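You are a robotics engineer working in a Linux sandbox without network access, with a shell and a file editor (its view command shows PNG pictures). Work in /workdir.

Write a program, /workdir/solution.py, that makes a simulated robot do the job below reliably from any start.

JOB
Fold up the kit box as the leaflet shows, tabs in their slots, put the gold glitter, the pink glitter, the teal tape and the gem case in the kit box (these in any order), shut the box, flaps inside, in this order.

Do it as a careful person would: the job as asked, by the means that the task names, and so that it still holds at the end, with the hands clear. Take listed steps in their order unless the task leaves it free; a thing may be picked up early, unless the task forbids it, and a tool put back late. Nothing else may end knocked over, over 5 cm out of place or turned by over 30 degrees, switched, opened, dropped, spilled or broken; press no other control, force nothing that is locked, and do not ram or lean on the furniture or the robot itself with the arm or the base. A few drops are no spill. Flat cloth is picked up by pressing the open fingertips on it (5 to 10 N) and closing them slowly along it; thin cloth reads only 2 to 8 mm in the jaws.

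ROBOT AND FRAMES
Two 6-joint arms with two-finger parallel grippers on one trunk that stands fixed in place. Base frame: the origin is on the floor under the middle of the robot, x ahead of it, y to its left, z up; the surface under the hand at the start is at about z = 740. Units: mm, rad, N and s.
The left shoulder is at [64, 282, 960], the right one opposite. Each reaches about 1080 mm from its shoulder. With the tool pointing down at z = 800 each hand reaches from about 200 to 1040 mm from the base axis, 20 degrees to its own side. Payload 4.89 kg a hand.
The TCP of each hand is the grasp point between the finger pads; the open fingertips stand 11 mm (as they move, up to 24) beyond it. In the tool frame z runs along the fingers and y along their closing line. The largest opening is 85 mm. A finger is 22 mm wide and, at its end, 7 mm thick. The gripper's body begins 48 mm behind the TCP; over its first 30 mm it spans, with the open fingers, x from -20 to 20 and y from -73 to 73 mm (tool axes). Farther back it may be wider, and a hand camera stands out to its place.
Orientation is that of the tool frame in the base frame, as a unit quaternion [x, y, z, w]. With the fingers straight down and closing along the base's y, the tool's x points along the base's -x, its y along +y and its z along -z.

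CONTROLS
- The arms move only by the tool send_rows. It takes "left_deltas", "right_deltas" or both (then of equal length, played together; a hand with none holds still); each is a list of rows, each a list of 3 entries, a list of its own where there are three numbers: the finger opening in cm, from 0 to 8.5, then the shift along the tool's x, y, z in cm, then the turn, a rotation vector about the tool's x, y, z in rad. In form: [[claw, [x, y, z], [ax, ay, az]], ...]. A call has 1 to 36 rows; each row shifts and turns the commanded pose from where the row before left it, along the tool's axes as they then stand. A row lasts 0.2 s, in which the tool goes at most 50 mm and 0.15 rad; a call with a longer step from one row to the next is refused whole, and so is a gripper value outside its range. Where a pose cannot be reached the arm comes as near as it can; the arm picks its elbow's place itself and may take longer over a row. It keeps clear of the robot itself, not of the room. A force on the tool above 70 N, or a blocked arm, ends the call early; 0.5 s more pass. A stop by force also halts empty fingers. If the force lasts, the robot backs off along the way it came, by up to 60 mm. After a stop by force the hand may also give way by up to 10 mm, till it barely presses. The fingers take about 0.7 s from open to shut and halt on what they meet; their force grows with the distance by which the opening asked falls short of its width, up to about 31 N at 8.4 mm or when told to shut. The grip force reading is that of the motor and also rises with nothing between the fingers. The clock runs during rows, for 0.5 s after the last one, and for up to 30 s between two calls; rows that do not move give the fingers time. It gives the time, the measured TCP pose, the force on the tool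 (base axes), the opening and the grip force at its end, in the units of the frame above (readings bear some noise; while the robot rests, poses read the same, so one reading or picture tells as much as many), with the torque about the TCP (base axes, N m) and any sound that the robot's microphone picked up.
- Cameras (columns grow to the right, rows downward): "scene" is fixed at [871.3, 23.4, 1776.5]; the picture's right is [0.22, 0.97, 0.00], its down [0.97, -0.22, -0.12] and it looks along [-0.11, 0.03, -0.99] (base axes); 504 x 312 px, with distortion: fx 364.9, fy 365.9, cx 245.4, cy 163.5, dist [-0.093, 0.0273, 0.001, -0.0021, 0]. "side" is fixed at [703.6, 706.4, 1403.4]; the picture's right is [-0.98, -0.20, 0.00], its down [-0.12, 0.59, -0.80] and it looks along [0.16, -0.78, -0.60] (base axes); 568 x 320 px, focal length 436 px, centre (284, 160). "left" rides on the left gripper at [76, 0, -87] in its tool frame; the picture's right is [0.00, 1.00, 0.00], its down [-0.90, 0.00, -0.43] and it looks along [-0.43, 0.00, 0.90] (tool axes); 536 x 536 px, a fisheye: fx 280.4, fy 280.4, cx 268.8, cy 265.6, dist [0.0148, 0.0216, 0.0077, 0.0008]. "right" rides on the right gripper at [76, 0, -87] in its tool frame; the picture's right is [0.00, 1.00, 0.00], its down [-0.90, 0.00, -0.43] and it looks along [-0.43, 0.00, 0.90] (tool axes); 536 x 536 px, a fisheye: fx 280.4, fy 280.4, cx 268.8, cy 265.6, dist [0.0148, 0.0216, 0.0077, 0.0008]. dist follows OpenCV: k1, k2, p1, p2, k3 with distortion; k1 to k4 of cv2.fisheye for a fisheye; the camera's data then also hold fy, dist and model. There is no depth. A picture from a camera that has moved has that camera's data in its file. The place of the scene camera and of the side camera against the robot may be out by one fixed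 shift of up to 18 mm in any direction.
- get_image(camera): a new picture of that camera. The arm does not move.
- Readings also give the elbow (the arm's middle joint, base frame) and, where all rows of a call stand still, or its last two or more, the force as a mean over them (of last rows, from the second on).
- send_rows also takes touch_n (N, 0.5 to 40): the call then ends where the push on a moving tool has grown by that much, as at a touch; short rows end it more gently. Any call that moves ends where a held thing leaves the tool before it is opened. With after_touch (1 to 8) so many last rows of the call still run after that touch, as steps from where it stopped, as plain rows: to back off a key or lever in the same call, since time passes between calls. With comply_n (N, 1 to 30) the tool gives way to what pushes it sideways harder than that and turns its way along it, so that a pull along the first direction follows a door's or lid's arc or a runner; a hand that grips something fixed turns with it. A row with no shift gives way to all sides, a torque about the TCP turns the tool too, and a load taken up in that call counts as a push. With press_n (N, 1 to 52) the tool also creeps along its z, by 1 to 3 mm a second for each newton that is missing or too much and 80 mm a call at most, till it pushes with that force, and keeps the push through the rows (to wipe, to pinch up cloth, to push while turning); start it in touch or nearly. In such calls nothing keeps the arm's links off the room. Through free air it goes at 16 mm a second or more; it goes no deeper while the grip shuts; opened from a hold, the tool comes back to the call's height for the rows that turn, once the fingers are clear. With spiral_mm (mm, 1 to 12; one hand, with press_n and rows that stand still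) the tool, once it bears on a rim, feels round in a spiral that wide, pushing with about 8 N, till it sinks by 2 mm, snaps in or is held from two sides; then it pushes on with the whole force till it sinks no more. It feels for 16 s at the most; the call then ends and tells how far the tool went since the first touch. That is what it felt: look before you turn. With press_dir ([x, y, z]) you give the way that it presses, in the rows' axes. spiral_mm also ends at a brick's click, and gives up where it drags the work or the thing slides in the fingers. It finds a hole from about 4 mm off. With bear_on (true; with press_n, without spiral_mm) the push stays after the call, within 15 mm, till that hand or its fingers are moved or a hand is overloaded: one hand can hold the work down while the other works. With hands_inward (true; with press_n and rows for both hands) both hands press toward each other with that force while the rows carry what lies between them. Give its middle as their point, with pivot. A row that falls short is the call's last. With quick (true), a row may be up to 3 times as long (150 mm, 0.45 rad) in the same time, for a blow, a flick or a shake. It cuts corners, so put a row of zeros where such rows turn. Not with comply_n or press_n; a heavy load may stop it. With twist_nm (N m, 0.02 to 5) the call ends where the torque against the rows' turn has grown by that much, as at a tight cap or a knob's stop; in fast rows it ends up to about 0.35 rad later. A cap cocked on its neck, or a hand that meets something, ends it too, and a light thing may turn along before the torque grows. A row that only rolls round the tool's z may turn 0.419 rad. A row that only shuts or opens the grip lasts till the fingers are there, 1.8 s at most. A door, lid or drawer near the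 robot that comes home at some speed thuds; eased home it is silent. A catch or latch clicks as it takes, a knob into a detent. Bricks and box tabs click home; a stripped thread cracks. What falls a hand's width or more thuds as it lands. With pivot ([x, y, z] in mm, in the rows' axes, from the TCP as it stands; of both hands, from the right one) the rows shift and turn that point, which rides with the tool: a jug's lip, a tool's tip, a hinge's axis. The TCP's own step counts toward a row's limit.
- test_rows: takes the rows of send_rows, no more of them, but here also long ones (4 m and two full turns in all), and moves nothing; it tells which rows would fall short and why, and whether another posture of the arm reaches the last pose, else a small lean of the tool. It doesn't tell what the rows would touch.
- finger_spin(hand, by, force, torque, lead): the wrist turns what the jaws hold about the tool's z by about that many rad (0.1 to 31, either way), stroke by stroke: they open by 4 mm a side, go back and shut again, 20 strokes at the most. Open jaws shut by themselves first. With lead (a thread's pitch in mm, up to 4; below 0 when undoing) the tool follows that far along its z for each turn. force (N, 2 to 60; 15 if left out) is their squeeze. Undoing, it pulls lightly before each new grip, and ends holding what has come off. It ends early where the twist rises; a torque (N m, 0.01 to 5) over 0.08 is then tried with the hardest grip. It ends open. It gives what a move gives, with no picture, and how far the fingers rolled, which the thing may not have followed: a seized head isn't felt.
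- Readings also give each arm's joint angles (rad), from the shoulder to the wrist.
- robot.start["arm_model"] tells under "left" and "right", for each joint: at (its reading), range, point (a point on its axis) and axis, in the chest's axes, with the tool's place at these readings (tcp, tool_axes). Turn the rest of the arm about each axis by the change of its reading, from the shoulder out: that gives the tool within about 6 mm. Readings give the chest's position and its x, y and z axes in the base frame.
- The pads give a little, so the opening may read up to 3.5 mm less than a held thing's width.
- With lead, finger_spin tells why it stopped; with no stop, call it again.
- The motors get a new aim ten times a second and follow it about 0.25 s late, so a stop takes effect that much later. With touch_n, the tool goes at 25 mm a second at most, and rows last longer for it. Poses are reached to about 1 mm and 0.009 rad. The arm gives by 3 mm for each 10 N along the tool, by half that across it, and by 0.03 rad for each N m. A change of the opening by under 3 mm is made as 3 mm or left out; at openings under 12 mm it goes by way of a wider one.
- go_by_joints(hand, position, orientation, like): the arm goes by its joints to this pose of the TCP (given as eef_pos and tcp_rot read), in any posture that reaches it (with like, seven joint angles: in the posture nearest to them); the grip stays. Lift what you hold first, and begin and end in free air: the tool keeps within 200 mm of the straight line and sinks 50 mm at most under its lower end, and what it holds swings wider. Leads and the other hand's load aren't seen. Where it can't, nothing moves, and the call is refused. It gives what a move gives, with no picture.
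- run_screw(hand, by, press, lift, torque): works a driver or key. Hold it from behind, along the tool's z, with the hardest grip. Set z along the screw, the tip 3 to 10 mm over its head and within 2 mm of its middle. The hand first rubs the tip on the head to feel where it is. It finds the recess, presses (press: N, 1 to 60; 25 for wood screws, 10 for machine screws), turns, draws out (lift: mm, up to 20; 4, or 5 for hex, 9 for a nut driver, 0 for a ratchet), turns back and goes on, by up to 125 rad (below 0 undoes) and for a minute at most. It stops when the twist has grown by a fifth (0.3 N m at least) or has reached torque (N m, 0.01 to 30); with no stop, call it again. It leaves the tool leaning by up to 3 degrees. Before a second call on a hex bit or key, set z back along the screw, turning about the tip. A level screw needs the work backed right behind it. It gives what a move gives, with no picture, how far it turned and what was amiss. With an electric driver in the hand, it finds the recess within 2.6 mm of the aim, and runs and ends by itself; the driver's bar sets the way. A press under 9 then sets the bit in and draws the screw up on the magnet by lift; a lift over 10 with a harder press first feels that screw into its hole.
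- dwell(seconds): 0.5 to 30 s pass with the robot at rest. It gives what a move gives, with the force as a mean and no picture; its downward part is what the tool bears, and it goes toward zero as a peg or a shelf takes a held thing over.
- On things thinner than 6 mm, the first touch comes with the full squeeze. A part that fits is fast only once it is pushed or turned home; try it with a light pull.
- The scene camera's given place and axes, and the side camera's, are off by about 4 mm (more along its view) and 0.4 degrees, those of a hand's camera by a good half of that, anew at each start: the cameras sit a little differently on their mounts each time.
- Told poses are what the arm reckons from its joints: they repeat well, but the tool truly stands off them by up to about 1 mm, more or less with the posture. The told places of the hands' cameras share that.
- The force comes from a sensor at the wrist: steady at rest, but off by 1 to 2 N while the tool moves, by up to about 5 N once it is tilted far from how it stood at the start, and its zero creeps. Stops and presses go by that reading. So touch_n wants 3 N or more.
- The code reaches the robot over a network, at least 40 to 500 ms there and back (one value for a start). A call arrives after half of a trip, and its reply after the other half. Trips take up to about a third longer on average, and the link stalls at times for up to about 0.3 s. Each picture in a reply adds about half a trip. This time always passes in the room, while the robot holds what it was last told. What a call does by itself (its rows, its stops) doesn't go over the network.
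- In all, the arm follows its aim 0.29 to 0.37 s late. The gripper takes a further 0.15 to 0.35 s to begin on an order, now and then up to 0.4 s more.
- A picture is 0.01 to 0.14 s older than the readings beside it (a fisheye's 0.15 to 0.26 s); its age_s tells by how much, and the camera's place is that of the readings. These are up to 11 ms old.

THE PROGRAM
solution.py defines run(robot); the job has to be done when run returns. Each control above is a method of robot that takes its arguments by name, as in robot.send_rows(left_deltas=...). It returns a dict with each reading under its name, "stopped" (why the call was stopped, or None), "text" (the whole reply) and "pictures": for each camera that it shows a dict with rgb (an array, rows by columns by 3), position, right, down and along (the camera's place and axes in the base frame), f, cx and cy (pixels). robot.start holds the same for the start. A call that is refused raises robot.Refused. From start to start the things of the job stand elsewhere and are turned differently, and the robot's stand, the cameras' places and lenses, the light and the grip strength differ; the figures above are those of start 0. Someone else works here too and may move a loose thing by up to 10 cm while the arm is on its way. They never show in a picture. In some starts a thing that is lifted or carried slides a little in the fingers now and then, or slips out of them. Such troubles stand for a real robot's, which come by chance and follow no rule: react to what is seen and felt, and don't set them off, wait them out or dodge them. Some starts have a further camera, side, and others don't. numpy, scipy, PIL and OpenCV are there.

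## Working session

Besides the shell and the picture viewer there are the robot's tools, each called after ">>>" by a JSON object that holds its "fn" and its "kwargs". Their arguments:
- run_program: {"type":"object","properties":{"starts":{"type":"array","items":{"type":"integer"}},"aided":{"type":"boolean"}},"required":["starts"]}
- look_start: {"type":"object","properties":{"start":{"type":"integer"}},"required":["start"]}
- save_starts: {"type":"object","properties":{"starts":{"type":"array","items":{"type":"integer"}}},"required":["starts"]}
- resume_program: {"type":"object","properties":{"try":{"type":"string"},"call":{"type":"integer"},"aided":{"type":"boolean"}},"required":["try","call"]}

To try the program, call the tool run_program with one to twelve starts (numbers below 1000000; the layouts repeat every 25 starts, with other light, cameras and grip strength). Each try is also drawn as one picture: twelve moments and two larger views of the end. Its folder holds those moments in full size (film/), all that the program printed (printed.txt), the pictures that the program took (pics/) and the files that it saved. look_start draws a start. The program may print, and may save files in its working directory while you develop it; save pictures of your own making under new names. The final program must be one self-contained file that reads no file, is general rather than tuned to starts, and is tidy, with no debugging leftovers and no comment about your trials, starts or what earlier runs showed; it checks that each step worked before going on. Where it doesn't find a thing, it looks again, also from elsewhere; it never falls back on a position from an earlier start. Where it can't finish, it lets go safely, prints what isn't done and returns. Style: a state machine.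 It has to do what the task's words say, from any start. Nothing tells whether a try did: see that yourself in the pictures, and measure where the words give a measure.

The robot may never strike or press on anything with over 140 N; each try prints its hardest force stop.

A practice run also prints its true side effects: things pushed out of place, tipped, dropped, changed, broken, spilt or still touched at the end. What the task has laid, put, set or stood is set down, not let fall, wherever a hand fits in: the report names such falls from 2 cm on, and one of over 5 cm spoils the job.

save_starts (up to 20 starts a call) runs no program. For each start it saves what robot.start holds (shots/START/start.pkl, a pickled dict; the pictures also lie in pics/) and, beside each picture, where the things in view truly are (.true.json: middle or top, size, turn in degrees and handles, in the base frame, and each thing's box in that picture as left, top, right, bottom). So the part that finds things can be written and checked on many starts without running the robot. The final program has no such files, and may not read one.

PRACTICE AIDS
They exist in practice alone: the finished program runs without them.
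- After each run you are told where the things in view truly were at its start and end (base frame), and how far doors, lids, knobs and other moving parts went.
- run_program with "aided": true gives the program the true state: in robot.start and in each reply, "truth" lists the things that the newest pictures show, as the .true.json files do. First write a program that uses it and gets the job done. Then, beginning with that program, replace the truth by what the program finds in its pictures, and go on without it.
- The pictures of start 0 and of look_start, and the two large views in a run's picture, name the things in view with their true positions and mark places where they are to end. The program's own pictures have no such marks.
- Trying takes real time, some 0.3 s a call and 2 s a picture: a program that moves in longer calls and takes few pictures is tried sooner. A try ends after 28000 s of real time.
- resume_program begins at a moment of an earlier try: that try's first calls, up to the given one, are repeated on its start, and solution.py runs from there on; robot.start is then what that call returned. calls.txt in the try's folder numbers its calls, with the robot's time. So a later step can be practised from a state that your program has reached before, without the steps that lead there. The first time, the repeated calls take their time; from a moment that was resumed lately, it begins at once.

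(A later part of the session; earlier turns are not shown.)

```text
truly, at the start (base frame, mm): kit box middle [781.0, -253.0, 741.0], turned 26.0 degrees; gold glitter middle [994.0, 128.0, 758.0], turned -81.0 degrees; kit box inside top [780.0, -251.0, 743.0], turned 26.0 degrees; pink glitter middle [1017.0, -21.0, 758.0], turned -81.0 degrees; teal tape middle [1005.0, 54.0, 757.0], turned -81.0 degrees; gem case middle [1029.0, -100.0, 757.0], turned -81.0 degrees; kit box left side middle [680.0, -301.0, 741.0], turned to -0.0 degrees (shut 90.0, open 0.0); kit box left back ear middle [641.0, -219.0, 741.0], turned to 0.0 degrees (shut 90.0, open 0.0); kit box left front ear middle [721.0, -384.0, 741.0], turned to -0.0 degrees (shut 90.0, open 0.0); kit box left lid wing middle [612.0, -133.0, 741.0], turned to 0.0 degrees (shut 90.0, open 0.0); kit box back wall middle [741.0, -170.0, 741.0], turned to -0.0 degrees (shut 90.0, open 0.0); kit box front wall middle [821.0, -335.0, 741.0], turned to -0.0 degrees (shut 90.0, open 0.0); kit box lid middle [703.0, -92.0, 741.0], turned to -0.0 degrees (shut 90.0, open 0.0); kit box wall top middle [833.0, -361.0, 741.0], turned to -0.0 degrees (shut 90.0, open 0.0); kit box lid flap middle [668.0, -18.0, 741.0], turned to 0.0 degrees (shut 90.0, open 0.0); kit box inner wall middle [845.0, -386.0, 741.0], turned to 0.0 degrees (shut 90.0, open 0.0)
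truly, at the end (base frame, mm): kit box middle [747.0, -107.0, 741.0], turned 0.0 degrees; gold glitter middle [749.0, -131.0, 753.0], turned 178.0 degrees; kit box inside top [747.0, -105.0, 743.0], turned 0.0 degrees; pink glitter middle [748.0, -78.0, 753.0], turned 178.0 degrees; teal tape middle [795.0, -103.0, 752.0], turned 88.0 degrees; gem case middle [702.0, -103.0, 752.0], turned -89.0 degrees; kit box wall top middle [747.0, -170.0, 791.0], turned to 92.4 degrees (shut 90.0, open 0.0); kit box lid middle [747.0, -100.0, 791.0], turned to 93.1 degrees (shut 90.0, open 0.0); kit box lid flap middle [747.0, -162.0, 770.0], turned to 86.6 degrees (shut 90.0, open 0.0); kit box front wall middle [747.0, -174.0, 767.0], turned to 89.4 degrees (shut 90.0, open 0.0); kit box inner wall middle [747.0, -167.0, 767.0], turned to 86.7 degrees (shut 90.0, open 0.0); kit box left front ear middle [689.0, -170.0, 767.0], turned to 89.6 degrees (shut 90.0, open 0.0); kit box back wall middle [747.0, -39.0, 767.0], turned to 87.5 degrees (shut 90.0, open 0.0); kit box right front ear middle [804.0, -170.0, 767.0], turned to 89.6 degrees (shut 90.0, open 0.0); kit box left back ear middle [688.0, -43.0, 767.0], turned to 89.4 degrees (shut 90.0, open 0.0); kit box right back ear middle [805.0, -44.0, 767.0], turned to 89.4 degrees (shut 90.0, open 0.0)
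truly, parts that move: kit box left side turns from 90 (shut) to 0 (open) degrees: -0 at the start, -0 to 145.5 on the way, 89.8 at the end; kit box left back ear turns from 90 (shut) to 0 (open) degrees: 0 at the start, -26 to 152.3 on the way, 89.4 at the end; kit box left front ear turns from 90 (shut) to 0 (open) degrees: -0 at the start, -26 to 147.6 on the way, 89.6 at the end; kit box left lid wing turns from 90 (shut) to 0 (open) degrees: 0 at the start, 0 to 158.7 on the way, 89.9 at the end; kit box back wall turns from 90 (shut) to 0 (open) degrees: -0 at the start, -1.3 to 90.5 on the way, 87.5 at the end; kit box front wall turns from 90 (shut) to 0 (open) degrees: -0 at the start, -0.1 to 90.7 on the way, 89.4 at the end; kit box lid turns from 90 (shut) to 0 (open) degrees: -0 at the start, -0.3 to 93.1 on the way, 93.1 at the end; kit box wall top turns from 90 (shut) to 0 (open) degrees: -0 at the start, -0 to 95.1 on the way, 92.4 at the end
The box is folded, packed and shut.

start 122: the program ran to its end; ended at 859 s after 385 calls; force stops 0; side effects: none; picture: runs/063_start122/film.png
truly, at the start (base frame, mm): kit box middle [768.0, -88.0, 741.0], turned 17.0 degrees; gold glitter middle [988.0, 127.0, 758.0], turned -91.0 degrees; kit box inside top [768.0, -86.0, 743.0], turned 17.0 degrees; pink glitter middle [984.0, -22.0, 758.0], turned -91.0 degrees; teal tape middle [986.0, 53.0, 757.0], turned -91.0 degrees; gem case middle [982.0, -102.0, 757.0], turned -91.0 degrees; kit box lid flap middle [693.0, 162.0, 741.0], turned to 0.0 degrees (shut 90.0, open 0.0); kit box lid middle [717.0, 83.0, 741.0], turned to -0.0 degrees (shut 90.0, open 0.0); kit box left lid wing middle [620.0, 57.0, 741.0], turned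 to 0.0 degrees (shut 90.0, open 0.0); kit box right lid wing middle [813.0, 115.0, 741.0], turned to 0.0 degrees (shut 90.0, open 0.0); kit box left front ear middle [688.0, -208.0, 741.0], turned to -0.0 degrees (shut 90.0, open 0.0); kit box inner wall middle [811.0, -229.0, 741.0], turned to -0.0 degrees (shut 90.0, open 0.0); kit box back wall middle [742.0, 0.0, 741.0], turned to -0.0 degrees (shut 90.0, open 0.0); kit box wall top middle [803.0, -203.0, 741.0], turned to -0.0 degrees (shut 90.0, open 0.0); kit box left back ear middle [635.0, -32.0, 741.0], turned to 0.0 degrees (shut 90.0, open 0.0); kit box front wall middle [795.0, -176.0, 741.0], turned to -0.0 degrees (shut 90.0, open 0.0)
truly, at the end (base frame, mm): kit box middle [746.0, -108.0, 741.0], turned 0.0 degrees; gold glitter middle [748.0, -125.0, 753.0], turned 170.0 degrees; kit box inside top [746.0, -106.0, 743.0], turned 0.0 degrees; pink glitter middle [746.0, -74.0, 753.0], turned -172.0 degrees; teal tape middle [793.0, -100.0, 752.0], turned 91.0 degrees; gem case middle [698.0, -101.0, 752.0], turned -90.0 degrees; kit box wall top middle [746.0, -172.0, 791.0], turned to 92.4 degrees (shut 90.0, open 0.0); kit box lid middle [746.0, -101.0, 791.0], turned to 93.0 degrees (shut 90.0, open 0.0); kit box lid flap middle [746.0, -163.0, 770.0], turned to 86.7 degrees (shut 90.0, open 0.0); kit box front wall middle [745.0, -175.0, 767.0], turned to 89.4 degrees (shut 90.0, open 0.0); kit box inner wall middle [746.0, -168.0, 767.0], turned to 86.8 degrees (shut 90.0, open 0.0); kit box left front ear middle [688.0, -171.0, 767.0], turned to 89.6 degrees (shut 90.0, open 0.0); kit box back wall middle [746.0, -40.0, 767.0], turned to 87.5 degrees (shut 90.0, open 0.0); kit box right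 front ear middle [803.0, -172.0, 767.0], turned to 89.6 degrees (shut 90.0, open 0.0); kit box left back ear middle [688.0, -44.0, 767.0], turned to 89.4 degrees (shut 90.0, open 0.0); kit box right back ear middle [805.0, -45.0, 767.0], turned to 89.4 degrees (shut 90.0, open 0.0)
truly, parts that move: kit box lid flap turns from 90 (shut) to 0 (open) degrees: 0 at the start, 0 to 114.4 on the way, 86.7 at the end; kit box lid turns from 90 (shut) to 0 (open) degrees: -0 at the start, -0.3 to 93 on the way, 93 at the end; kit box left lid wing turns from 90 (shut) to 0 (open) degrees: 0 at the start, 0 to 159.7 on the way, 90.3 at the end; kit box right lid wing turns from 90 (shut) to 0 (open) degrees: 0 at the start, 0 to 161.6 on the way, 96 at the end; kit box left front ear turns from 90 (shut) to 0 (open) degrees: -0 at the start, -27.9 to 147.9 on the way, 89.6 at the end; kit box inner wall turns from 90 (shut) to 0 (open) degrees: -0 at the start, -0 to 123.8 on the way, 86.8 at the end; kit box back wall turns from 90 (shut) to 0 (open) degrees: -0 at the start, -1.4 to 90.5 on the way, 87.5 at the end; kit box wall top turns from 90 (shut) to 0 (open) degrees: -0 at the start, -0 to 95.1 on the way, 92.4 at the end
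pack: stopped in row 10 (left hand): the held thing left the tool; the commanded pose is now the measured one
The box is folded, packed and shut.

start 123: the program ran to its end; ended at 811 s after 368 calls; force stops 0; side effects: none; picture: runs/063_start123/film.png
truly, at the start (base frame, mm): kit box middle [774.0, -11.0, 741.0], turned 8.0 degrees; gold glitter middle [968.0, 78.0, 758.0], turned 86.0 degrees; kit box inside top [774.0, -9.0, 743.0], turned 8.0 degrees; pink glitter middle [978.0, 228.0, 758.0], turned 86.0 degrees; teal tape middle [973.0, 153.0, 757.0], turned 86.0 degrees; gem case middle [984.0, 308.0, 757.0], turned 86.0 degrees; kit box left front ear middle [677.0, -118.0, 741.0], turned to -0.0 degrees (shut 90.0, open 0.0); kit box left side middle [664.0, -26.0, 741.0], turned to -0.0 degrees (shut 90.0, open 0.0); kit box front wall middle [787.0, -102.0, 741.0], turned to -0.0 degrees (shut 90.0, open 0.0); kit box wall top middle [791.0, -130.0, 741.0], turned to -0.0 degrees (shut 90.0, open 0.0); kit box inner wall middle [795.0, -158.0, 741.0], turned to -0.0 degrees (shut 90.0, open 0.0); kit box lid flap middle [738.0, 247.0, 741.0], turned to 0.0 degrees (shut 90.0, open 0.0); kit box left lid wing middle [649.0, 155.0, 741.0], turned to 0.0 degrees (shut 90.0, open 0.0); kit box left back ear middle [651.0, 64.0, 741.0], turned to 0.0 degrees (shut 90.0, open 0.0); kit box lid middle [749.0, 166.0, 741.0], turned to -0.0 degrees (shut 90.0, open 0.0); kit box back wall middle [761.0, 80.0, 741.0], turned to -0.0 degrees (shut 90.0, open 0.0)
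truly, at the end (base frame, mm): kit box middle [745.0, -108.0, 741.0], turned 0.0 degrees; gold glitter middle [746.0, -128.0, 753.0], turned 1.0 degrees; kit box inside top [745.0, -106.0, 743.0], turned 0.0 degrees; pink glitter middle [747.0, -80.0, 753.0], turned 0.0 degrees; teal tape middle [795.0, -105.0, 752.0], turned -90.0 degrees; gem case middle [698.0, -103.0, 752.0], turned -91.0 degrees; kit box wall top middle [745.0, -171.0, 791.0], turned to 92.5 degrees (shut 90.0, open 0.0); kit box lid middle [745.0, -100.0, 792.0], turned to 92.5 degrees (shut 90.0, open 0.0); kit box lid flap middle [745.0, -163.0, 771.0], turned to 87.2 degrees (shut 90.0, open 0.0); kit box front wall middle [745.0, -174.0, 767.0], turned to 89.4 degrees (shut 90.0, open 0.0); kit box inner wall middle [745.0, -167.0, 767.0], turned to 86.7 degrees (shut 90.0, open 0.0); kit box left front ear middle [688.0, -171.0, 767.0], turned to 89.6 degrees (shut 90.0, open 0.0); kit box back wall middle [746.0, -40.0, 767.0], turned to 87.4 degrees (shut 90.0, open 0.0); kit box right front ear middle [802.0, -171.0, 767.0], turned to 89.6 degrees (shut 90.0, open 0.0); kit box left back ear middle [687.0, -44.0, 767.0], turned to 89.4 degrees (shut 90.0, open 0.0); kit box right back ear middle [804.0, -44.0, 767.0], turned to 89.4 degrees (shut 90.0, open 0.0)
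truly, parts that move: kit box left front ear turns from 90 (shut) to 0 (open) degrees: -0 at the start, -27.9 to 147.9 on the way, 89.6 at the end; kit box left side turns from 90 (shut) to 0 (open) degrees: -0 at the start, -0 to 146.7 on the way, 89.8 at the end; kit box front wall turns from 90 (shut) to 0 (open) degrees: -0 at the start, -0.1 to 90.9 on the way, 89.4 at the end; kit box wall top turns from 90 (shut) to 0 (open) degrees: -0 at the start, -0 to 95.2 on the way, 92.5 at the end; kit box inner wall turns from 90 (shut) to 0 (open) degrees: -0 at the start, -0 to 125 on the way, 86.7 at the end; kit box lid flap turns from 90 (shut) to 0 (open) degrees: 0 at the start, 0 to 113.2 on the way, 87.2 at the end; kit box left lid wing turns from 90 (shut) to 0 (open) degrees: 0 at the start, 0 to 158 on the way, 89.6 at the end; kit box left back ear turns from 90 (shut) to 0 (open) degrees: 0 at the start, -27.9 to 152.8 on the way, 89.4 at the end
The box is folded, packed and shut.
```

```bash
cd /workdir; cmp solution.py runs/063_start123/solution.py && echo same; mkdir -p dev/src_063; cp src/*.py dev/src_063/; cp solution.py dev/solution_063.py; for s in 114 122; do cat runs/063_start$s/printed.txt; ls runs/063_start$s/pics | grep png | awk -F_ '$1>300' | tr '\n' ' '; echo; done
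```

```text
same
pack: stopped in row 5 (left hand): the held thing left the tool; the commanded pose is now the measured one
The box is folded, packed and shut.
313_left.png 314_right.png 315_scene.png 316_left.png 317_right.png 319_left.png 321_left.png 329_left.png 330_right.png 331_scene.png 332_left.png 333_right.png 335_scene.png 337_right.png 339_right.png 347_left.png 348_right.png 349_scene.png 350_left.png 351_right.png 353_scene.png 355_left.png 357_left.png 363_left.png 364_right.png 365_scene.png 366_left.png 368_left.png 370_left.png 378_left.png 379_right.png 380_scene.png 381_left.png 382_right.png 384_scene.png 386_right.png 388_right.png 396_left.png 397_right.png 430_left.png 431_right.png 
pack: stopped in row 10 (left hand): the held thing left the tool; the commanded pose is now the measured one
The box is folded, packed and shut.
311_left.png 312_right.png 313_scene.png 314_left.png 315_right.png 317_left.png 319_left.png 325_left.png 326_right.png 327_scene.png 328_left.png 329_right.png 331_scene.png 332_left.png 334_left.png 336_left.png 344_left.png 345_right.png 346_scene.png 347_left.png 348_right.png 350_scene.png 352_right.png 354_right.png 362_left.png 363_right.png 364_scene.png 365_left.png 366_right.png 368_scene.png 370_left.png 372_left.png 380_left.png 381_right.png 382_scene.png 383_left.png 385_right.png 387_right.png 395_left.png 396_right.png 428_left.png 429_right.png 
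```

View /workdir/runs/063_start122/film.png

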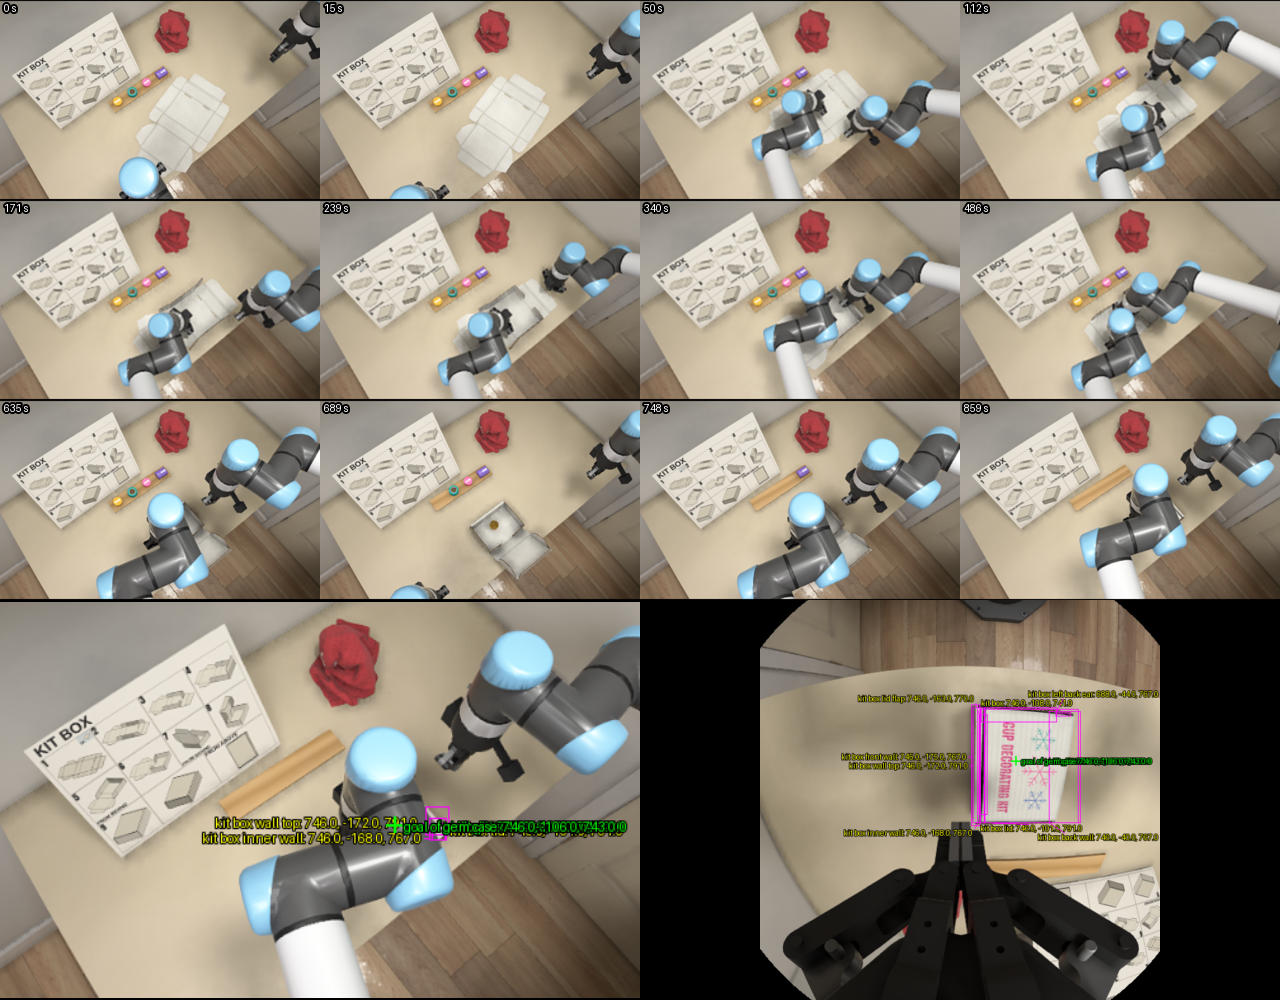

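```bash
cd /workdir; python3 - <<'E'
from PIL import Image
n=['122/pics/319_left','122/pics/334_left','122/pics/395_left','114/pics/357_left','114/pics/368_left','114/pics/396_left']
W=Image.new('RGB',(536*3,400*2))
for i,k in enumerate(n): W.paste(Image.open('runs/063_start'+k+'.png').crop((0,0,536,400)),((i%3)*536,(i//3)*400))
W.save('dev/t.png')
E
```

```text
(no output)
```

View /workdir/dev/t.png

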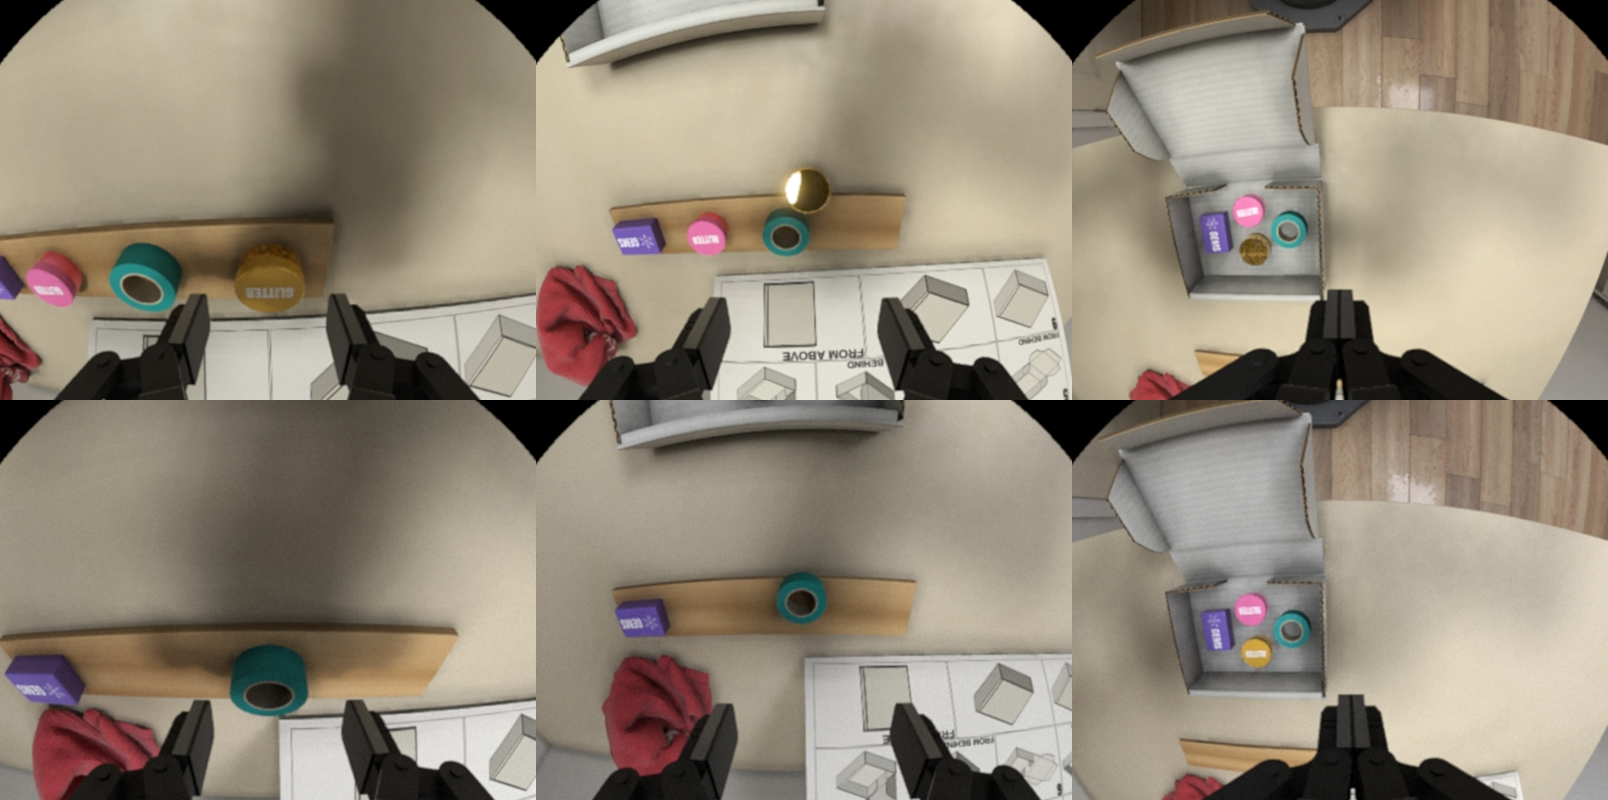

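>>> {"fn": "run_program", "kwargs": {"starts": [124,135,160,2126,3127,4128,5129,6130,7131,8132,9133,10134]}}

```text
start 124: the program ran to its end; ended at 853 s after 371 calls; force stops 0; side effects: none; picture: runs/064_start124/film.png
truly, at the start (base frame, mm): kit box middle [736.0, 21.0, 741.0], turned -19.0 degrees; gold glitter middle [962.0, 129.0, 758.0], turned 82.0 degrees; kit box inside top [737.0, 22.0, 743.0], turned -19.0 degrees; pink glitter middle [982.0, 278.0, 758.0], turned 82.0 degrees; teal tape middle [972.0, 203.0, 757.0], turned 82.0 degrees; gem case middle [992.0, 357.0, 757.0], turned 82.0 degrees; kit box left front ear middle [601.0, -30.0, 741.0], turned to -0.0 degrees (shut 90.0, open 0.0); kit box inner wall middle [688.0, -119.0, 741.0], turned to -0.0 degrees (shut 90.0, open 0.0); kit box wall top middle [697.0, -93.0, 741.0], turned to -0.0 degrees (shut 90.0, open 0.0); kit box front wall middle [706.0, -66.0, 741.0], turned to -0.0 degrees (shut 90.0, open 0.0); kit box left side middle [631.0, 57.0, 741.0], turned to -0.0 degrees (shut 90.0, open 0.0); kit box right front ear middle [811.0, -103.0, 741.0], turned to -0.0 degrees (shut 90.0, open 0.0); kit box left lid wing middle [700.0, 225.0, 741.0], turned to 0.0 degrees (shut 90.0, open 0.0); kit box lid flap middle [821.0, 267.0, 741.0], turned to 0.0 degrees (shut 90.0, open 0.0); kit box left back ear middle [660.0, 143.0, 741.0], turned to 0.0 degrees (shut 90.0, open 0.0); kit box right side middle [842.0, -16.0, 741.0], turned to -0.0 degrees (shut 90.0, open 0.0)
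truly, at the end (base frame, mm): kit box middle [746.0, -108.0, 741.0], turned 0.0 degrees; gold glitter middle [748.0, -132.0, 753.0], turned 1.0 degrees; kit box inside top [746.0, -106.0, 743.0], turned 0.0 degrees; pink glitter middle [748.0, -81.0, 753.0], turned 2.0 degrees; teal tape middle [796.0, -104.0, 752.0], turned -88.0 degrees; gem case middle [697.0, -104.0, 752.0], turned -90.0 degrees; kit box wall top middle [746.0, -171.0, 791.0], turned to 92.5 degrees (shut 90.0, open 0.0); kit box lid flap middle [746.0, -163.0, 773.0], turned to 87.8 degrees (shut 90.0, open 0.0); kit box lid middle [747.0, -100.0, 792.0], turned to 91.7 degrees (shut 90.0, open 0.0); kit box front wall middle [746.0, -174.0, 767.0], turned to 89.4 degrees (shut 90.0, open 0.0); kit box inner wall middle [746.0, -167.0, 767.0], turned to 86.7 degrees (shut 90.0, open 0.0); kit box left front ear middle [689.0, -171.0, 767.0], turned to 89.6 degrees (shut 90.0, open 0.0); kit box back wall middle [747.0, -40.0, 767.0], turned to 87.4 degrees (shut 90.0, open 0.0); kit box right front ear middle [804.0, -171.0, 767.0], turned to 89.6 degrees (shut 90.0, open 0.0); kit box left back ear middle [688.0, -44.0, 767.0], turned to 89.4 degrees (shut 90.0, open 0.0); kit box right back ear middle [805.0, -44.0, 767.0], turned to 89.4 degrees (shut 90.0, open 0.0)
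truly, parts that move: kit box left front ear turns from 90 (shut) to 0 (open) degrees: -0 at the start, -24.3 to 147.2 on the way, 89.6 at the end; kit box inner wall turns from 90 (shut) to 0 (open) degrees: -0 at the start, -0 to 125.1 on the way, 86.7 at the end; kit box wall top turns from 90 (shut) to 0 (open) degrees: -0 at the start, -0 to 95.1 on the way, 92.5 at the end; kit box front wall turns from 90 (shut) to 0 (open) degrees: -0 at the start, -0.2 to 90.7 on the way, 89.4 at the end; kit box left side turns from 90 (shut) to 0 (open) degrees: -0 at the start, -0 to 144.8 on the way, 89.8 at the end; kit box right front ear turns from 90 (shut) to 0 (open) degrees: -0 at the start, -24.8 to 143.9 on the way, 89.6 at the end; kit box left lid wing turns from 90 (shut) to 0 (open) degrees: 0 at the start, 0 to 156.5 on the way, 90.2 at the end; kit box lid flap turns from 90 (shut) to 0 (open) degrees: 0 at the start, 0 to 112.4 on the way, 87.8 at the end
The box is folded, packed and shut.

start 135: the program ran to its end; ended at 886 s after 387 calls; force stops 0; side effects: none; picture: runs/064_start135/film.png
truly, at the start (base frame, mm): kit box middle [799.0, -33.0, 741.0], turned -1.0 degrees; gold glitter middle [1026.0, -59.0, 758.0], turned 94.0 degrees; kit box inside top [799.0, -32.0, 743.0], turned -1.0 degrees; pink glitter middle [1016.0, 91.0, 758.0], turned 94.0 degrees; teal tape middle [1021.0, 16.0, 757.0], turned 94.0 degrees; gem case middle [1011.0, 171.0, 757.0], turned 94.0 degrees; kit box left lid wing middle [700.0, 149.0, 741.0], turned to 0.0 degrees (shut 90.0, open 0.0); kit box left back ear middle [688.0, 59.0, 741.0], turned to 0.0 degrees (shut 90.0, open 0.0); kit box lid flap middle [801.0, 227.0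, 741.0], turned to 0.0 degrees (shut 90.0, open 0.0); kit box lid middle [800.0, 145.0, 741.0], turned to -0.0 degrees (shut 90.0, open 0.0); kit box left front ear middle [686.0, -125.0, 741.0], turned to -0.0 degrees (shut 90.0, open 0.0); kit box inner wall middle [797.0, -182.0, 741.0], turned to -0.0 degrees (shut 90.0, open 0.0); kit box left side middle [687.0, -32.0, 741.0], turned to -0.0 degrees (shut 90.0, open 0.0); kit box wall top middle [798.0, -154.0, 741.0], turned to -0.0 degrees (shut 90.0, open 0.0); kit box back wall middle [800.0, 58.0, 741.0], turned to -0.0 degrees (shut 90.0, open 0.0); kit box front wall middle [798.0, -125.0, 741.0], turned to -0.0 degrees (shut 90.0, open 0.0)
truly, at the end (base frame, mm): kit box middle [748.0, -106.0, 741.0], turned 0.0 degrees; gold glitter middle [750.0, -131.0, 753.0], turned 0.0 degrees; kit box inside top [748.0, -104.0, 743.0], turned 0.0 degrees; pink glitter middle [750.0, -78.0, 753.0], turned 1.0 degrees; teal tape middle [797.0, -103.0, 752.0], turned -75.0 degrees; gem case middle [696.0, -103.0, 752.0], turned -92.0 degrees; kit box wall top middle [748.0, -169.0, 791.0], turned to 92.4 degrees (shut 90.0, open 0.0); kit box lid middle [748.0, -98.0, 791.0], turned to 93.2 degrees (shut 90.0, open 0.0); kit box lid flap middle [748.0, -161.0, 769.0], turned to 86.5 degrees (shut 90.0, open 0.0); kit box front wall middle [748.0, -172.0, 767.0], turned to 89.4 degrees (shut 90.0, open 0.0); kit box inner wall middle [748.0, -165.0, 767.0], turned to 86.8 degrees (shut 90.0, open 0.0); kit box left front ear middle [690.0, -169.0, 767.0], turned to 89.6 degrees (shut 90.0, open 0.0); kit box back wall middle [748.0, -38.0, 767.0], turned to 87.5 degrees (shut 90.0, open 0.0); kit box right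 front ear middle [805.0, -169.0, 767.0], turned to 89.6 degrees (shut 90.0, open 0.0); kit box left back ear middle [689.0, -42.0, 767.0], turned to 89.4 degrees (shut 90.0, open 0.0); kit box right back ear middle [806.0, -42.0, 767.0], turned to 89.4 degrees (shut 90.0, open 0.0)
truly, parts that move: kit box left lid wing turns from 90 (shut) to 0 (open) degrees: 0 at the start, 0 to 158.3 on the way, 89.9 at the end; kit box left back ear turns from 90 (shut) to 0 (open) degrees: 0 at the start, -25.3 to 153.7 on the way, 89.4 at the end; kit box lid flap turns from 90 (shut) to 0 (open) degrees: 0 at the start, 0 to 115.1 on the way, 86.5 at the end; kit box lid turns from 90 (shut) to 0 (open) degrees: -0 at the start, -0.3 to 93.2 on the way, 93.2 at the end; kit box left front ear turns from 90 (shut) to 0 (open) degrees: -0 at the start, -25.4 to 148 on the way, 89.6 at the end; kit box inner wall turns from 90 (shut) to 0 (open) degrees: -0 at the start, -0 to 124 on the way, 86.8 at the end; kit box left side turns from 90 (shut) to 0 (open) degrees: -0 at the start, -0 to 145.2 on the way, 89.7 at the end; kit box wall top turns from 90 (shut) to 0 (open) degrees: -0 at the start, -0 to 95.1 on the way, 92.4 at the end
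pack: the gem case is no longer where it was
The box is folded, packed and shut.

start 160: the program ran to its end; ended at 871 s after 381 calls; force stops 0; side effects: none; picture: runs/064_start160/film.png
truly, at the start (base frame, mm): kit box middle [799.0, -33.0, 741.0], turned -1.0 degrees; gold glitter middle [1026.0, -59.0, 758.0], turned 94.0 degrees; kit box inside top [799.0, -32.0, 743.0], turned -1.0 degrees; pink glitter middle [1016.0, 91.0, 758.0], turned 94.0 degrees; teal tape middle [1021.0, 16.0, 757.0], turned 94.0 degrees; gem case middle [1011.0, 171.0, 757.0], turned 94.0 degrees; kit box left lid wing middle [700.0, 149.0, 741.0], turned to 0.0 degrees (shut 90.0, open 0.0); kit box left front ear middle [686.0, -125.0, 741.0], turned to -0.0 degrees (shut 90.0, open 0.0); kit box left back ear middle [688.0, 59.0, 741.0], turned to 0.0 degrees (shut 90.0, open 0.0); kit box left side middle [687.0, -32.0, 741.0], turned to -0.0 degrees (shut 90.0, open 0.0); kit box lid flap middle [801.0, 227.0, 741.0], turned to 0.0 degrees (shut 90.0, open 0.0); kit box lid middle [800.0, 145.0, 741.0], turned to -0.0 degrees (shut 90.0, open 0.0); kit box inner wall middle [797.0, -182.0, 741.0], turned to -0.0 degrees (shut 90.0, open 0.0); kit box wall top middle [798.0, -154.0, 741.0], turned to -0.0 degrees (shut 90.0, open 0.0); kit box front wall middle [798.0, -125.0, 741.0], turned to -0.0 degrees (shut 90.0, open 0.0); kit box back wall middle [800.0, 58.0, 741.0], turned to -0.0 degrees (shut 90.0, open 0.0)
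truly, at the end (base frame, mm): kit box middle [746.0, -109.0, 741.0], turned 0.0 degrees; gold glitter middle [750.0, -134.0, 753.0], turned 0.0 degrees; kit box inside top [746.0, -108.0, 743.0], turned 0.0 degrees; pink glitter middle [749.0, -84.0, 753.0], turned 1.0 degrees; teal tape middle [794.0, -105.0, 752.0], turned -74.0 degrees; gem case middle [693.0, -108.0, 752.0], turned -90.0 degrees; kit box wall top middle [746.0, -173.0, 791.0], turned to 92.4 degrees (shut 90.0, open 0.0); kit box lid middle [746.0, -102.0, 791.0], turned to 92.9 degrees (shut 90.0, open 0.0); kit box lid flap middle [746.0, -165.0, 770.0], turned to 86.7 degrees (shut 90.0, open 0.0); kit box front wall middle [746.0, -176.0, 767.0], turned to 89.4 degrees (shut 90.0, open 0.0); kit box inner wall middle [746.0, -169.0, 767.0], turned to 86.8 degrees (shut 90.0, open 0.0); kit box left front ear middle [689.0, -173.0, 767.0], turned to 89.6 degrees (shut 90.0, open 0.0); kit box back wall middle [746.0, -42.0, 767.0], turned to 87.5 degrees (shut 90.0, open 0.0); kit box right front ear middle [803.0, -173.0, 767.0], turned to 89.6 degrees (shut 90.0, open 0.0); kit box left back ear middle [687.0, -46.0, 767.0], turned to 89.4 degrees (shut 90.0, open 0.0); kit box right back ear middle [805.0, -46.0, 767.0], turned to 89.4 degrees (shut 90.0, open 0.0)
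truly, parts that move: kit box left lid wing turns from 90 (shut) to 0 (open) degrees: 0 at the start, 0 to 157.6 on the way, 90.6 at the end; kit box left front ear turns from 90 (shut) to 0 (open) degrees: -0 at the start, -26.3 to 149.6 on the way, 89.6 at the end; kit box left back ear turns from 90 (shut) to 0 (open) degrees: 0 at the start, -26.2 to 151.3 on the way, 89.4 at the end; kit box left side turns from 90 (shut) to 0 (open) degrees: -0 at the start, -0 to 145.6 on the way, 89.8 at the end; kit box lid flap turns from 90 (shut) to 0 (open) degrees: 0 at the start, 0 to 113 on the way, 86.7 at the end; kit box lid turns from 90 (shut) to 0 (open) degrees: -0 at the start, -0.8 to 92.9 on the way, 92.9 at the end; kit box inner wall turns from 90 (shut) to 0 (open) degrees: -0 at the start, -0 to 124.2 on the way, 86.8 at the end; kit box wall top turns from 90 (shut) to 0 (open) degrees: -0 at the start, -0 to 95.2 on the way, 92.4 at the end
The box is folded, packed and shut.

start 2126: the program ran to its end; ended at 844 s after 370 calls; force stops 0; side effects: none; picture: runs/064_start2126/film.png
truly, at the start (base frame, mm): kit box middle [773.0, -92.0, 741.0], turned 168.0 degrees; gold glitter middle [987.0, 189.0, 758.0], turned -94.0 degrees; kit box inside top [773.0, -94.0, 743.0], turned 168.0 degrees; pink glitter middle [976.0, 40.0, 758.0], turned -94.0 degrees; teal tape middle [981.0, 114.0, 757.0], turned -94.0 degrees; gem case middle [970.0, -40.0, 757.0], turned -94.0 degrees; kit box lid middle [736.0, -267.0, 741.0], turned to -0.0 degrees (shut 90.0, open 0.0); kit box right lid wing middle [637.0, -249.0, 741.0], turned to 0.0 degrees (shut 90.0, open 0.0); kit box back wall middle [754.0, -182.0, 741.0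], turned to -0.0 degrees (shut 90.0, open 0.0); kit box lid flap middle [720.0, -347.0, 741.0], turned to 0.0 degrees (shut 90.0, open 0.0); kit box right back ear middle [645.0, -159.0, 741.0], turned to 0.0 degrees (shut 90.0, open 0.0); kit box left lid wing middle [834.0, -290.0, 741.0], turned to 0.0 degrees (shut 90.0, open 0.0); kit box left back ear middle [863.0, -204.0, 741.0], turned to 0.0 degrees (shut 90.0, open 0.0); kit box right side middle [664.0, -69.0, 741.0], turned to -0.0 degrees (shut 90.0, open 0.0); kit box left side middle [882.0, -115.0, 741.0], turned to -0.0 degrees (shut 90.0, open 0.0); kit box front wall middle [792.0, -2.0, 741.0], turned to -0.0 degrees (shut 90.0, open 0.0)
truly, at the end (base frame, mm): kit box middle [744.0, 108.0, 741.0], turned -180.0 degrees; gold glitter middle [748.0, 127.0, 753.0], turned -2.0 degrees; kit box inside top [744.0, 107.0, 743.0], turned -180.0 degrees; pink glitter middle [747.0, 75.0, 753.0], turned -5.0 degrees; teal tape middle [799.0, 99.0, 752.0], turned -93.0 degrees; gem case middle [691.0, 100.0, 752.0], turned 89.0 degrees; kit box wall top middle [744.0, 172.0, 791.0], turned to 92.5 degrees (shut 90.0, open 0.0); kit box lid middle [744.0, 101.0, 791.0], turned to 93.1 degrees (shut 90.0, open 0.0); kit box lid flap middle [744.0, 164.0, 770.0], turned to 86.6 degrees (shut 90.0, open 0.0); kit box front wall middle [744.0, 175.0, 767.0], turned to 89.4 degrees (shut 90.0, open 0.0); kit box inner wall middle [744.0, 168.0, 767.0], turned to 86.6 degrees (shut 90.0, open 0.0); kit box right front ear middle [686.0, 172.0, 767.0], turned to 89.6 degrees (shut 90.0, open 0.0); kit box back wall middle [744.0, 41.0, 767.0], turned to 87.5 degrees (shut 90.0, open 0.0); kit box left front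 ear middle [801.0, 172.0, 767.0], turned to 89.6 degrees (shut 90.0, open 0.0); kit box right back ear middle [686.0, 45.0, 767.0], turned to 89.4 degrees (shut 90.0, open 0.0); kit box left back ear middle [803.0, 45.0, 767.0], turned to 89.4 degrees (shut 90.0, open 0.0)
truly, parts that move: kit box lid turns from 90 (shut) to 0 (open) degrees: -0 at the start, -0.3 to 93.1 on the way, 93.1 at the end; kit box right lid wing turns from 90 (shut) to 0 (open) degrees: 0 at the start, 0 to 160.1 on the way, 90.6 at the end; kit box back wall turns from 90 (shut) to 0 (open) degrees: -0 at the start, -1.1 to 90.5 on the way, 87.5 at the end; kit box lid flap turns from 90 (shut) to 0 (open) degrees: 0 at the start, 0 to 114.2 on the way, 86.6 at the end; kit box right back ear turns from 90 (shut) to 0 (open) degrees: 0 at the start, -24 to 152.1 on the way, 89.4 at the end; kit box left lid wing turns from 90 (shut) to 0 (open) degrees: 0 at the start, 0 to 158.5 on the way, 94.4 at the end; kit box left back ear turns from 90 (shut) to 0 (open) degrees: 0 at the start, -23.6 to 154.2 on the way, 89.4 at the end; kit box right side turns from 90 (shut) to 0 (open) degrees: -0 at the start, -0 to 144.8 on the way, 89.8 at the end
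The box is folded, packed and shut.

start 3127: the program ran to its end; ended at 855 s after 371 calls; force stops 0; side effects: none; picture: runs/064_start3127/film.png
truly, at the start (base frame, mm): kit box middle [786.0, -73.0, 741.0], turned 6.0 degrees; gold glitter middle [999.0, 135.0, 758.0], turned -92.0 degrees; kit box inside top [786.0, -71.0, 743.0], turned 6.0 degrees; pink glitter middle [994.0, -15.0, 758.0], turned -92.0 degrees; teal tape middle [996.0, 60.0, 757.0], turned -92.0 degrees; gem case middle [991.0, -95.0, 757.0], turned -92.0 degrees; kit box left front ear middle [685.0, -177.0, 741.0], turned to -0.0 degrees (shut 90.0, open 0.0); kit box inner wall middle [801.0, -220.0, 741.0], turned to -0.0 degrees (shut 90.0, open 0.0); kit box wall top middle [798.0, -193.0, 741.0], turned to -0.0 degrees (shut 90.0, open 0.0); kit box front wall middle [795.0, -164.0, 741.0], turned to -0.0 degrees (shut 90.0, open 0.0); kit box left side middle [675.0, -85.0, 741.0], turned to -0.0 degrees (shut 90.0, open 0.0); kit box left lid wing middle [667.0, 97.0, 741.0], turned to 0.0 degrees (shut 90.0, open 0.0); kit box right front ear middle [906.0, -154.0, 741.0], turned to -0.0 degrees (shut 90.0, open 0.0); kit box left back ear middle [666.0, 6.0, 741.0], turned to 0.0 degrees (shut 90.0, open 0.0); kit box lid flap middle [759.0, 186.0, 741.0], turned to 0.0 degrees (shut 90.0, open 0.0); kit box right side middle [897.0, -62.0, 741.0], turned to -0.0 degrees (shut 90.0, open 0.0)
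truly, at the end (base frame, mm): kit box middle [747.0, -109.0, 741.0], turned 0.0 degrees; gold glitter middle [748.0, -136.0, 753.0], turned 180.0 degrees; kit box inside top [747.0, -108.0, 743.0], turned 0.0 degrees; pink glitter middle [748.0, -76.0, 753.0], turned -180.0 degrees; teal tape middle [794.0, -106.0, 752.0], turned 89.0 degrees; gem case middle [697.0, -106.0, 752.0], turned -90.0 degrees; kit box wall top middle [747.0, -173.0, 791.0], turned to 92.4 degrees (shut 90.0, open 0.0); kit box lid middle [747.0, -102.0, 792.0], turned to 92.0 degrees (shut 90.0, open 0.0); kit box lid flap middle [747.0, -165.0, 772.0], turned to 87.6 degrees (shut 90.0, open 0.0); kit box front wall middle [747.0, -176.0, 767.0], turned to 89.4 degrees (shut 90.0, open 0.0); kit box inner wall middle [747.0, -169.0, 767.0], turned to 86.8 degrees (shut 90.0, open 0.0); kit box left front ear middle [690.0, -173.0, 767.0], turned to 89.6 degrees (shut 90.0, open 0.0); kit box back wall middle [747.0, -42.0, 767.0], turned to 87.4 degrees (shut 90.0, open 0.0); kit box right front ear middle [804.0, -173.0, 767.0], turned to 89.6 degrees (shut 90.0, open 0.0); kit box left back ear middle [689.0, -46.0, 767.0], turned to 89.4 degrees (shut 90.0, open 0.0); kit box left lid wing middle [665.0, -105.0, 774.0], turned to 90.4 degrees (shut 90.0, open 0.0)
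truly, parts that move: kit box left front ear turns from 90 (shut) to 0 (open) degrees: -0 at the start, -27.7 to 147.1 on the way, 89.6 at the end; kit box inner wall turns from 90 (shut) to 0 (open) degrees: -0 at the start, -0 to 122.4 on the way, 86.8 at the end; kit box wall top turns from 90 (shut) to 0 (open) degrees: -0 at the start, -0 to 95.1 on the way, 92.4 at the end; kit box front wall turns from 90 (shut) to 0 (open) degrees: -0 at the start, -0.1 to 90.7 on the way, 89.4 at the end; kit box left side turns from 90 (shut) to 0 (open) degrees: -0 at the start, -0 to 146.1 on the way, 89.8 at the end; kit box left lid wing turns from 90 (shut) to 0 (open) degrees: 0 at the start, 0 to 156.8 on the way, 90.4 at the end; kit box right front ear turns from 90 (shut) to 0 (open) degrees: -0 at the start, -26.4 to 144.8 on the way, 89.6 at the end; kit box left back ear turns from 90 (shut) to 0 (open) degrees: 0 at the start, -27.7 to 152.4 on the way, 89.4 at the end
The box is folded, packed and shut.

start 4128: the program ran to its end; ended at 844 s after 369 calls; force stops 0; side effects: none; picture: runs/064_start4128/film.png
truly, at the start (base frame, mm): kit box middle [774.0, -114.0, 741.0], turned -17.0 degrees; gold glitter middle [1002.0, 64.0, 758.0], turned -97.0 degrees; kit box inside top [774.0, -112.0, 743.0], turned -17.0 degrees; pink glitter middle [984.0, -85.0, 758.0], turned -97.0 degrees; teal tape middle [993.0, -11.0, 757.0], turned -97.0 degrees; gem case middle [975.0, -164.0, 757.0], turned -97.0 degrees; kit box left lid wing middle [729.0, 88.0, 741.0], turned to 0.0 degrees (shut 90.0, open 0.0); kit box lid flap middle [848.0, 136.0, 741.0], turned to 0.0 degrees (shut 90.0, open 0.0); kit box inner wall middle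 [732.0, -256.0, 741.0], turned to -0.0 degrees (shut 90.0, open 0.0); kit box lid middle [825.0, 57.0, 741.0], turned to -0.0 degrees (shut 90.0, open 0.0); kit box left back ear middle [693.0, 5.0, 741.0], turned to 0.0 degrees (shut 90.0, open 0.0); kit box wall top middle [740.0, -229.0, 741.0], turned to -0.0 degrees (shut 90.0, open 0.0); kit box left front ear middle [641.0, -171.0, 741.0], turned to -0.0 degrees (shut 90.0, open 0.0); kit box front wall middle [748.0, -202.0, 741.0], turned to -0.0 degrees (shut 90.0, open 0.0); kit box back wall middle [800.0, -26.0, 741.0], turned to -0.0 degrees (shut 90.0, open 0.0); kit box left side middle [667.0, -82.0, 741.0], turned to -0.0 degrees (shut 90.0, open 0.0)
truly, at the end (base frame, mm): kit box middle [746.0, -108.0, 741.0], turned 0.0 degrees; gold glitter middle [749.0, -126.0, 753.0], turned -179.0 degrees; kit box inside top [746.0, -106.0, 743.0], turned 0.0 degrees; pink glitter middle [747.0, -73.0, 753.0], turned -179.0 degrees; teal tape middle [797.0, -99.0, 752.0], turned 92.0 degrees; kit box wall top middle [746.0, -172.0, 791.0], turned to 92.4 degrees (shut 90.0, open 0.0); kit box lid middle [746.0, -101.0, 791.0], turned to 92.6 degrees (shut 90.0, open 0.0); kit box lid flap middle [746.0, -163.0, 771.0], turned to 87.0 degrees (shut 90.0, open 0.0); kit box front wall middle [746.0, -175.0, 767.0], turned to 89.4 degrees (shut 90.0, open 0.0); kit box inner wall middle [746.0, -168.0, 767.0], turned to 86.8 degrees (shut 90.0, open 0.0); kit box left front ear middle [688.0, -171.0, 767.0], turned to 89.6 degrees (shut 90.0, open 0.0); kit box back wall middle [746.0, -40.0, 767.0], turned to 87.5 degrees (shut 90.0, open 0.0); kit box right front ear middle [803.0, -171.0, 767.0], turned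 to 89.6 degrees (shut 90.0, open 0.0); kit box left back ear middle [687.0, -45.0, 767.0], turned to 89.4 degrees (shut 90.0, open 0.0); kit box right back ear middle [804.0, -45.0, 767.0], turned to 89.4 degrees (shut 90.0, open 0.0); kit box left lid wing middle [664.0, -104.0, 773.0], turned to 90.5 degrees (shut 90.0, open 0.0)
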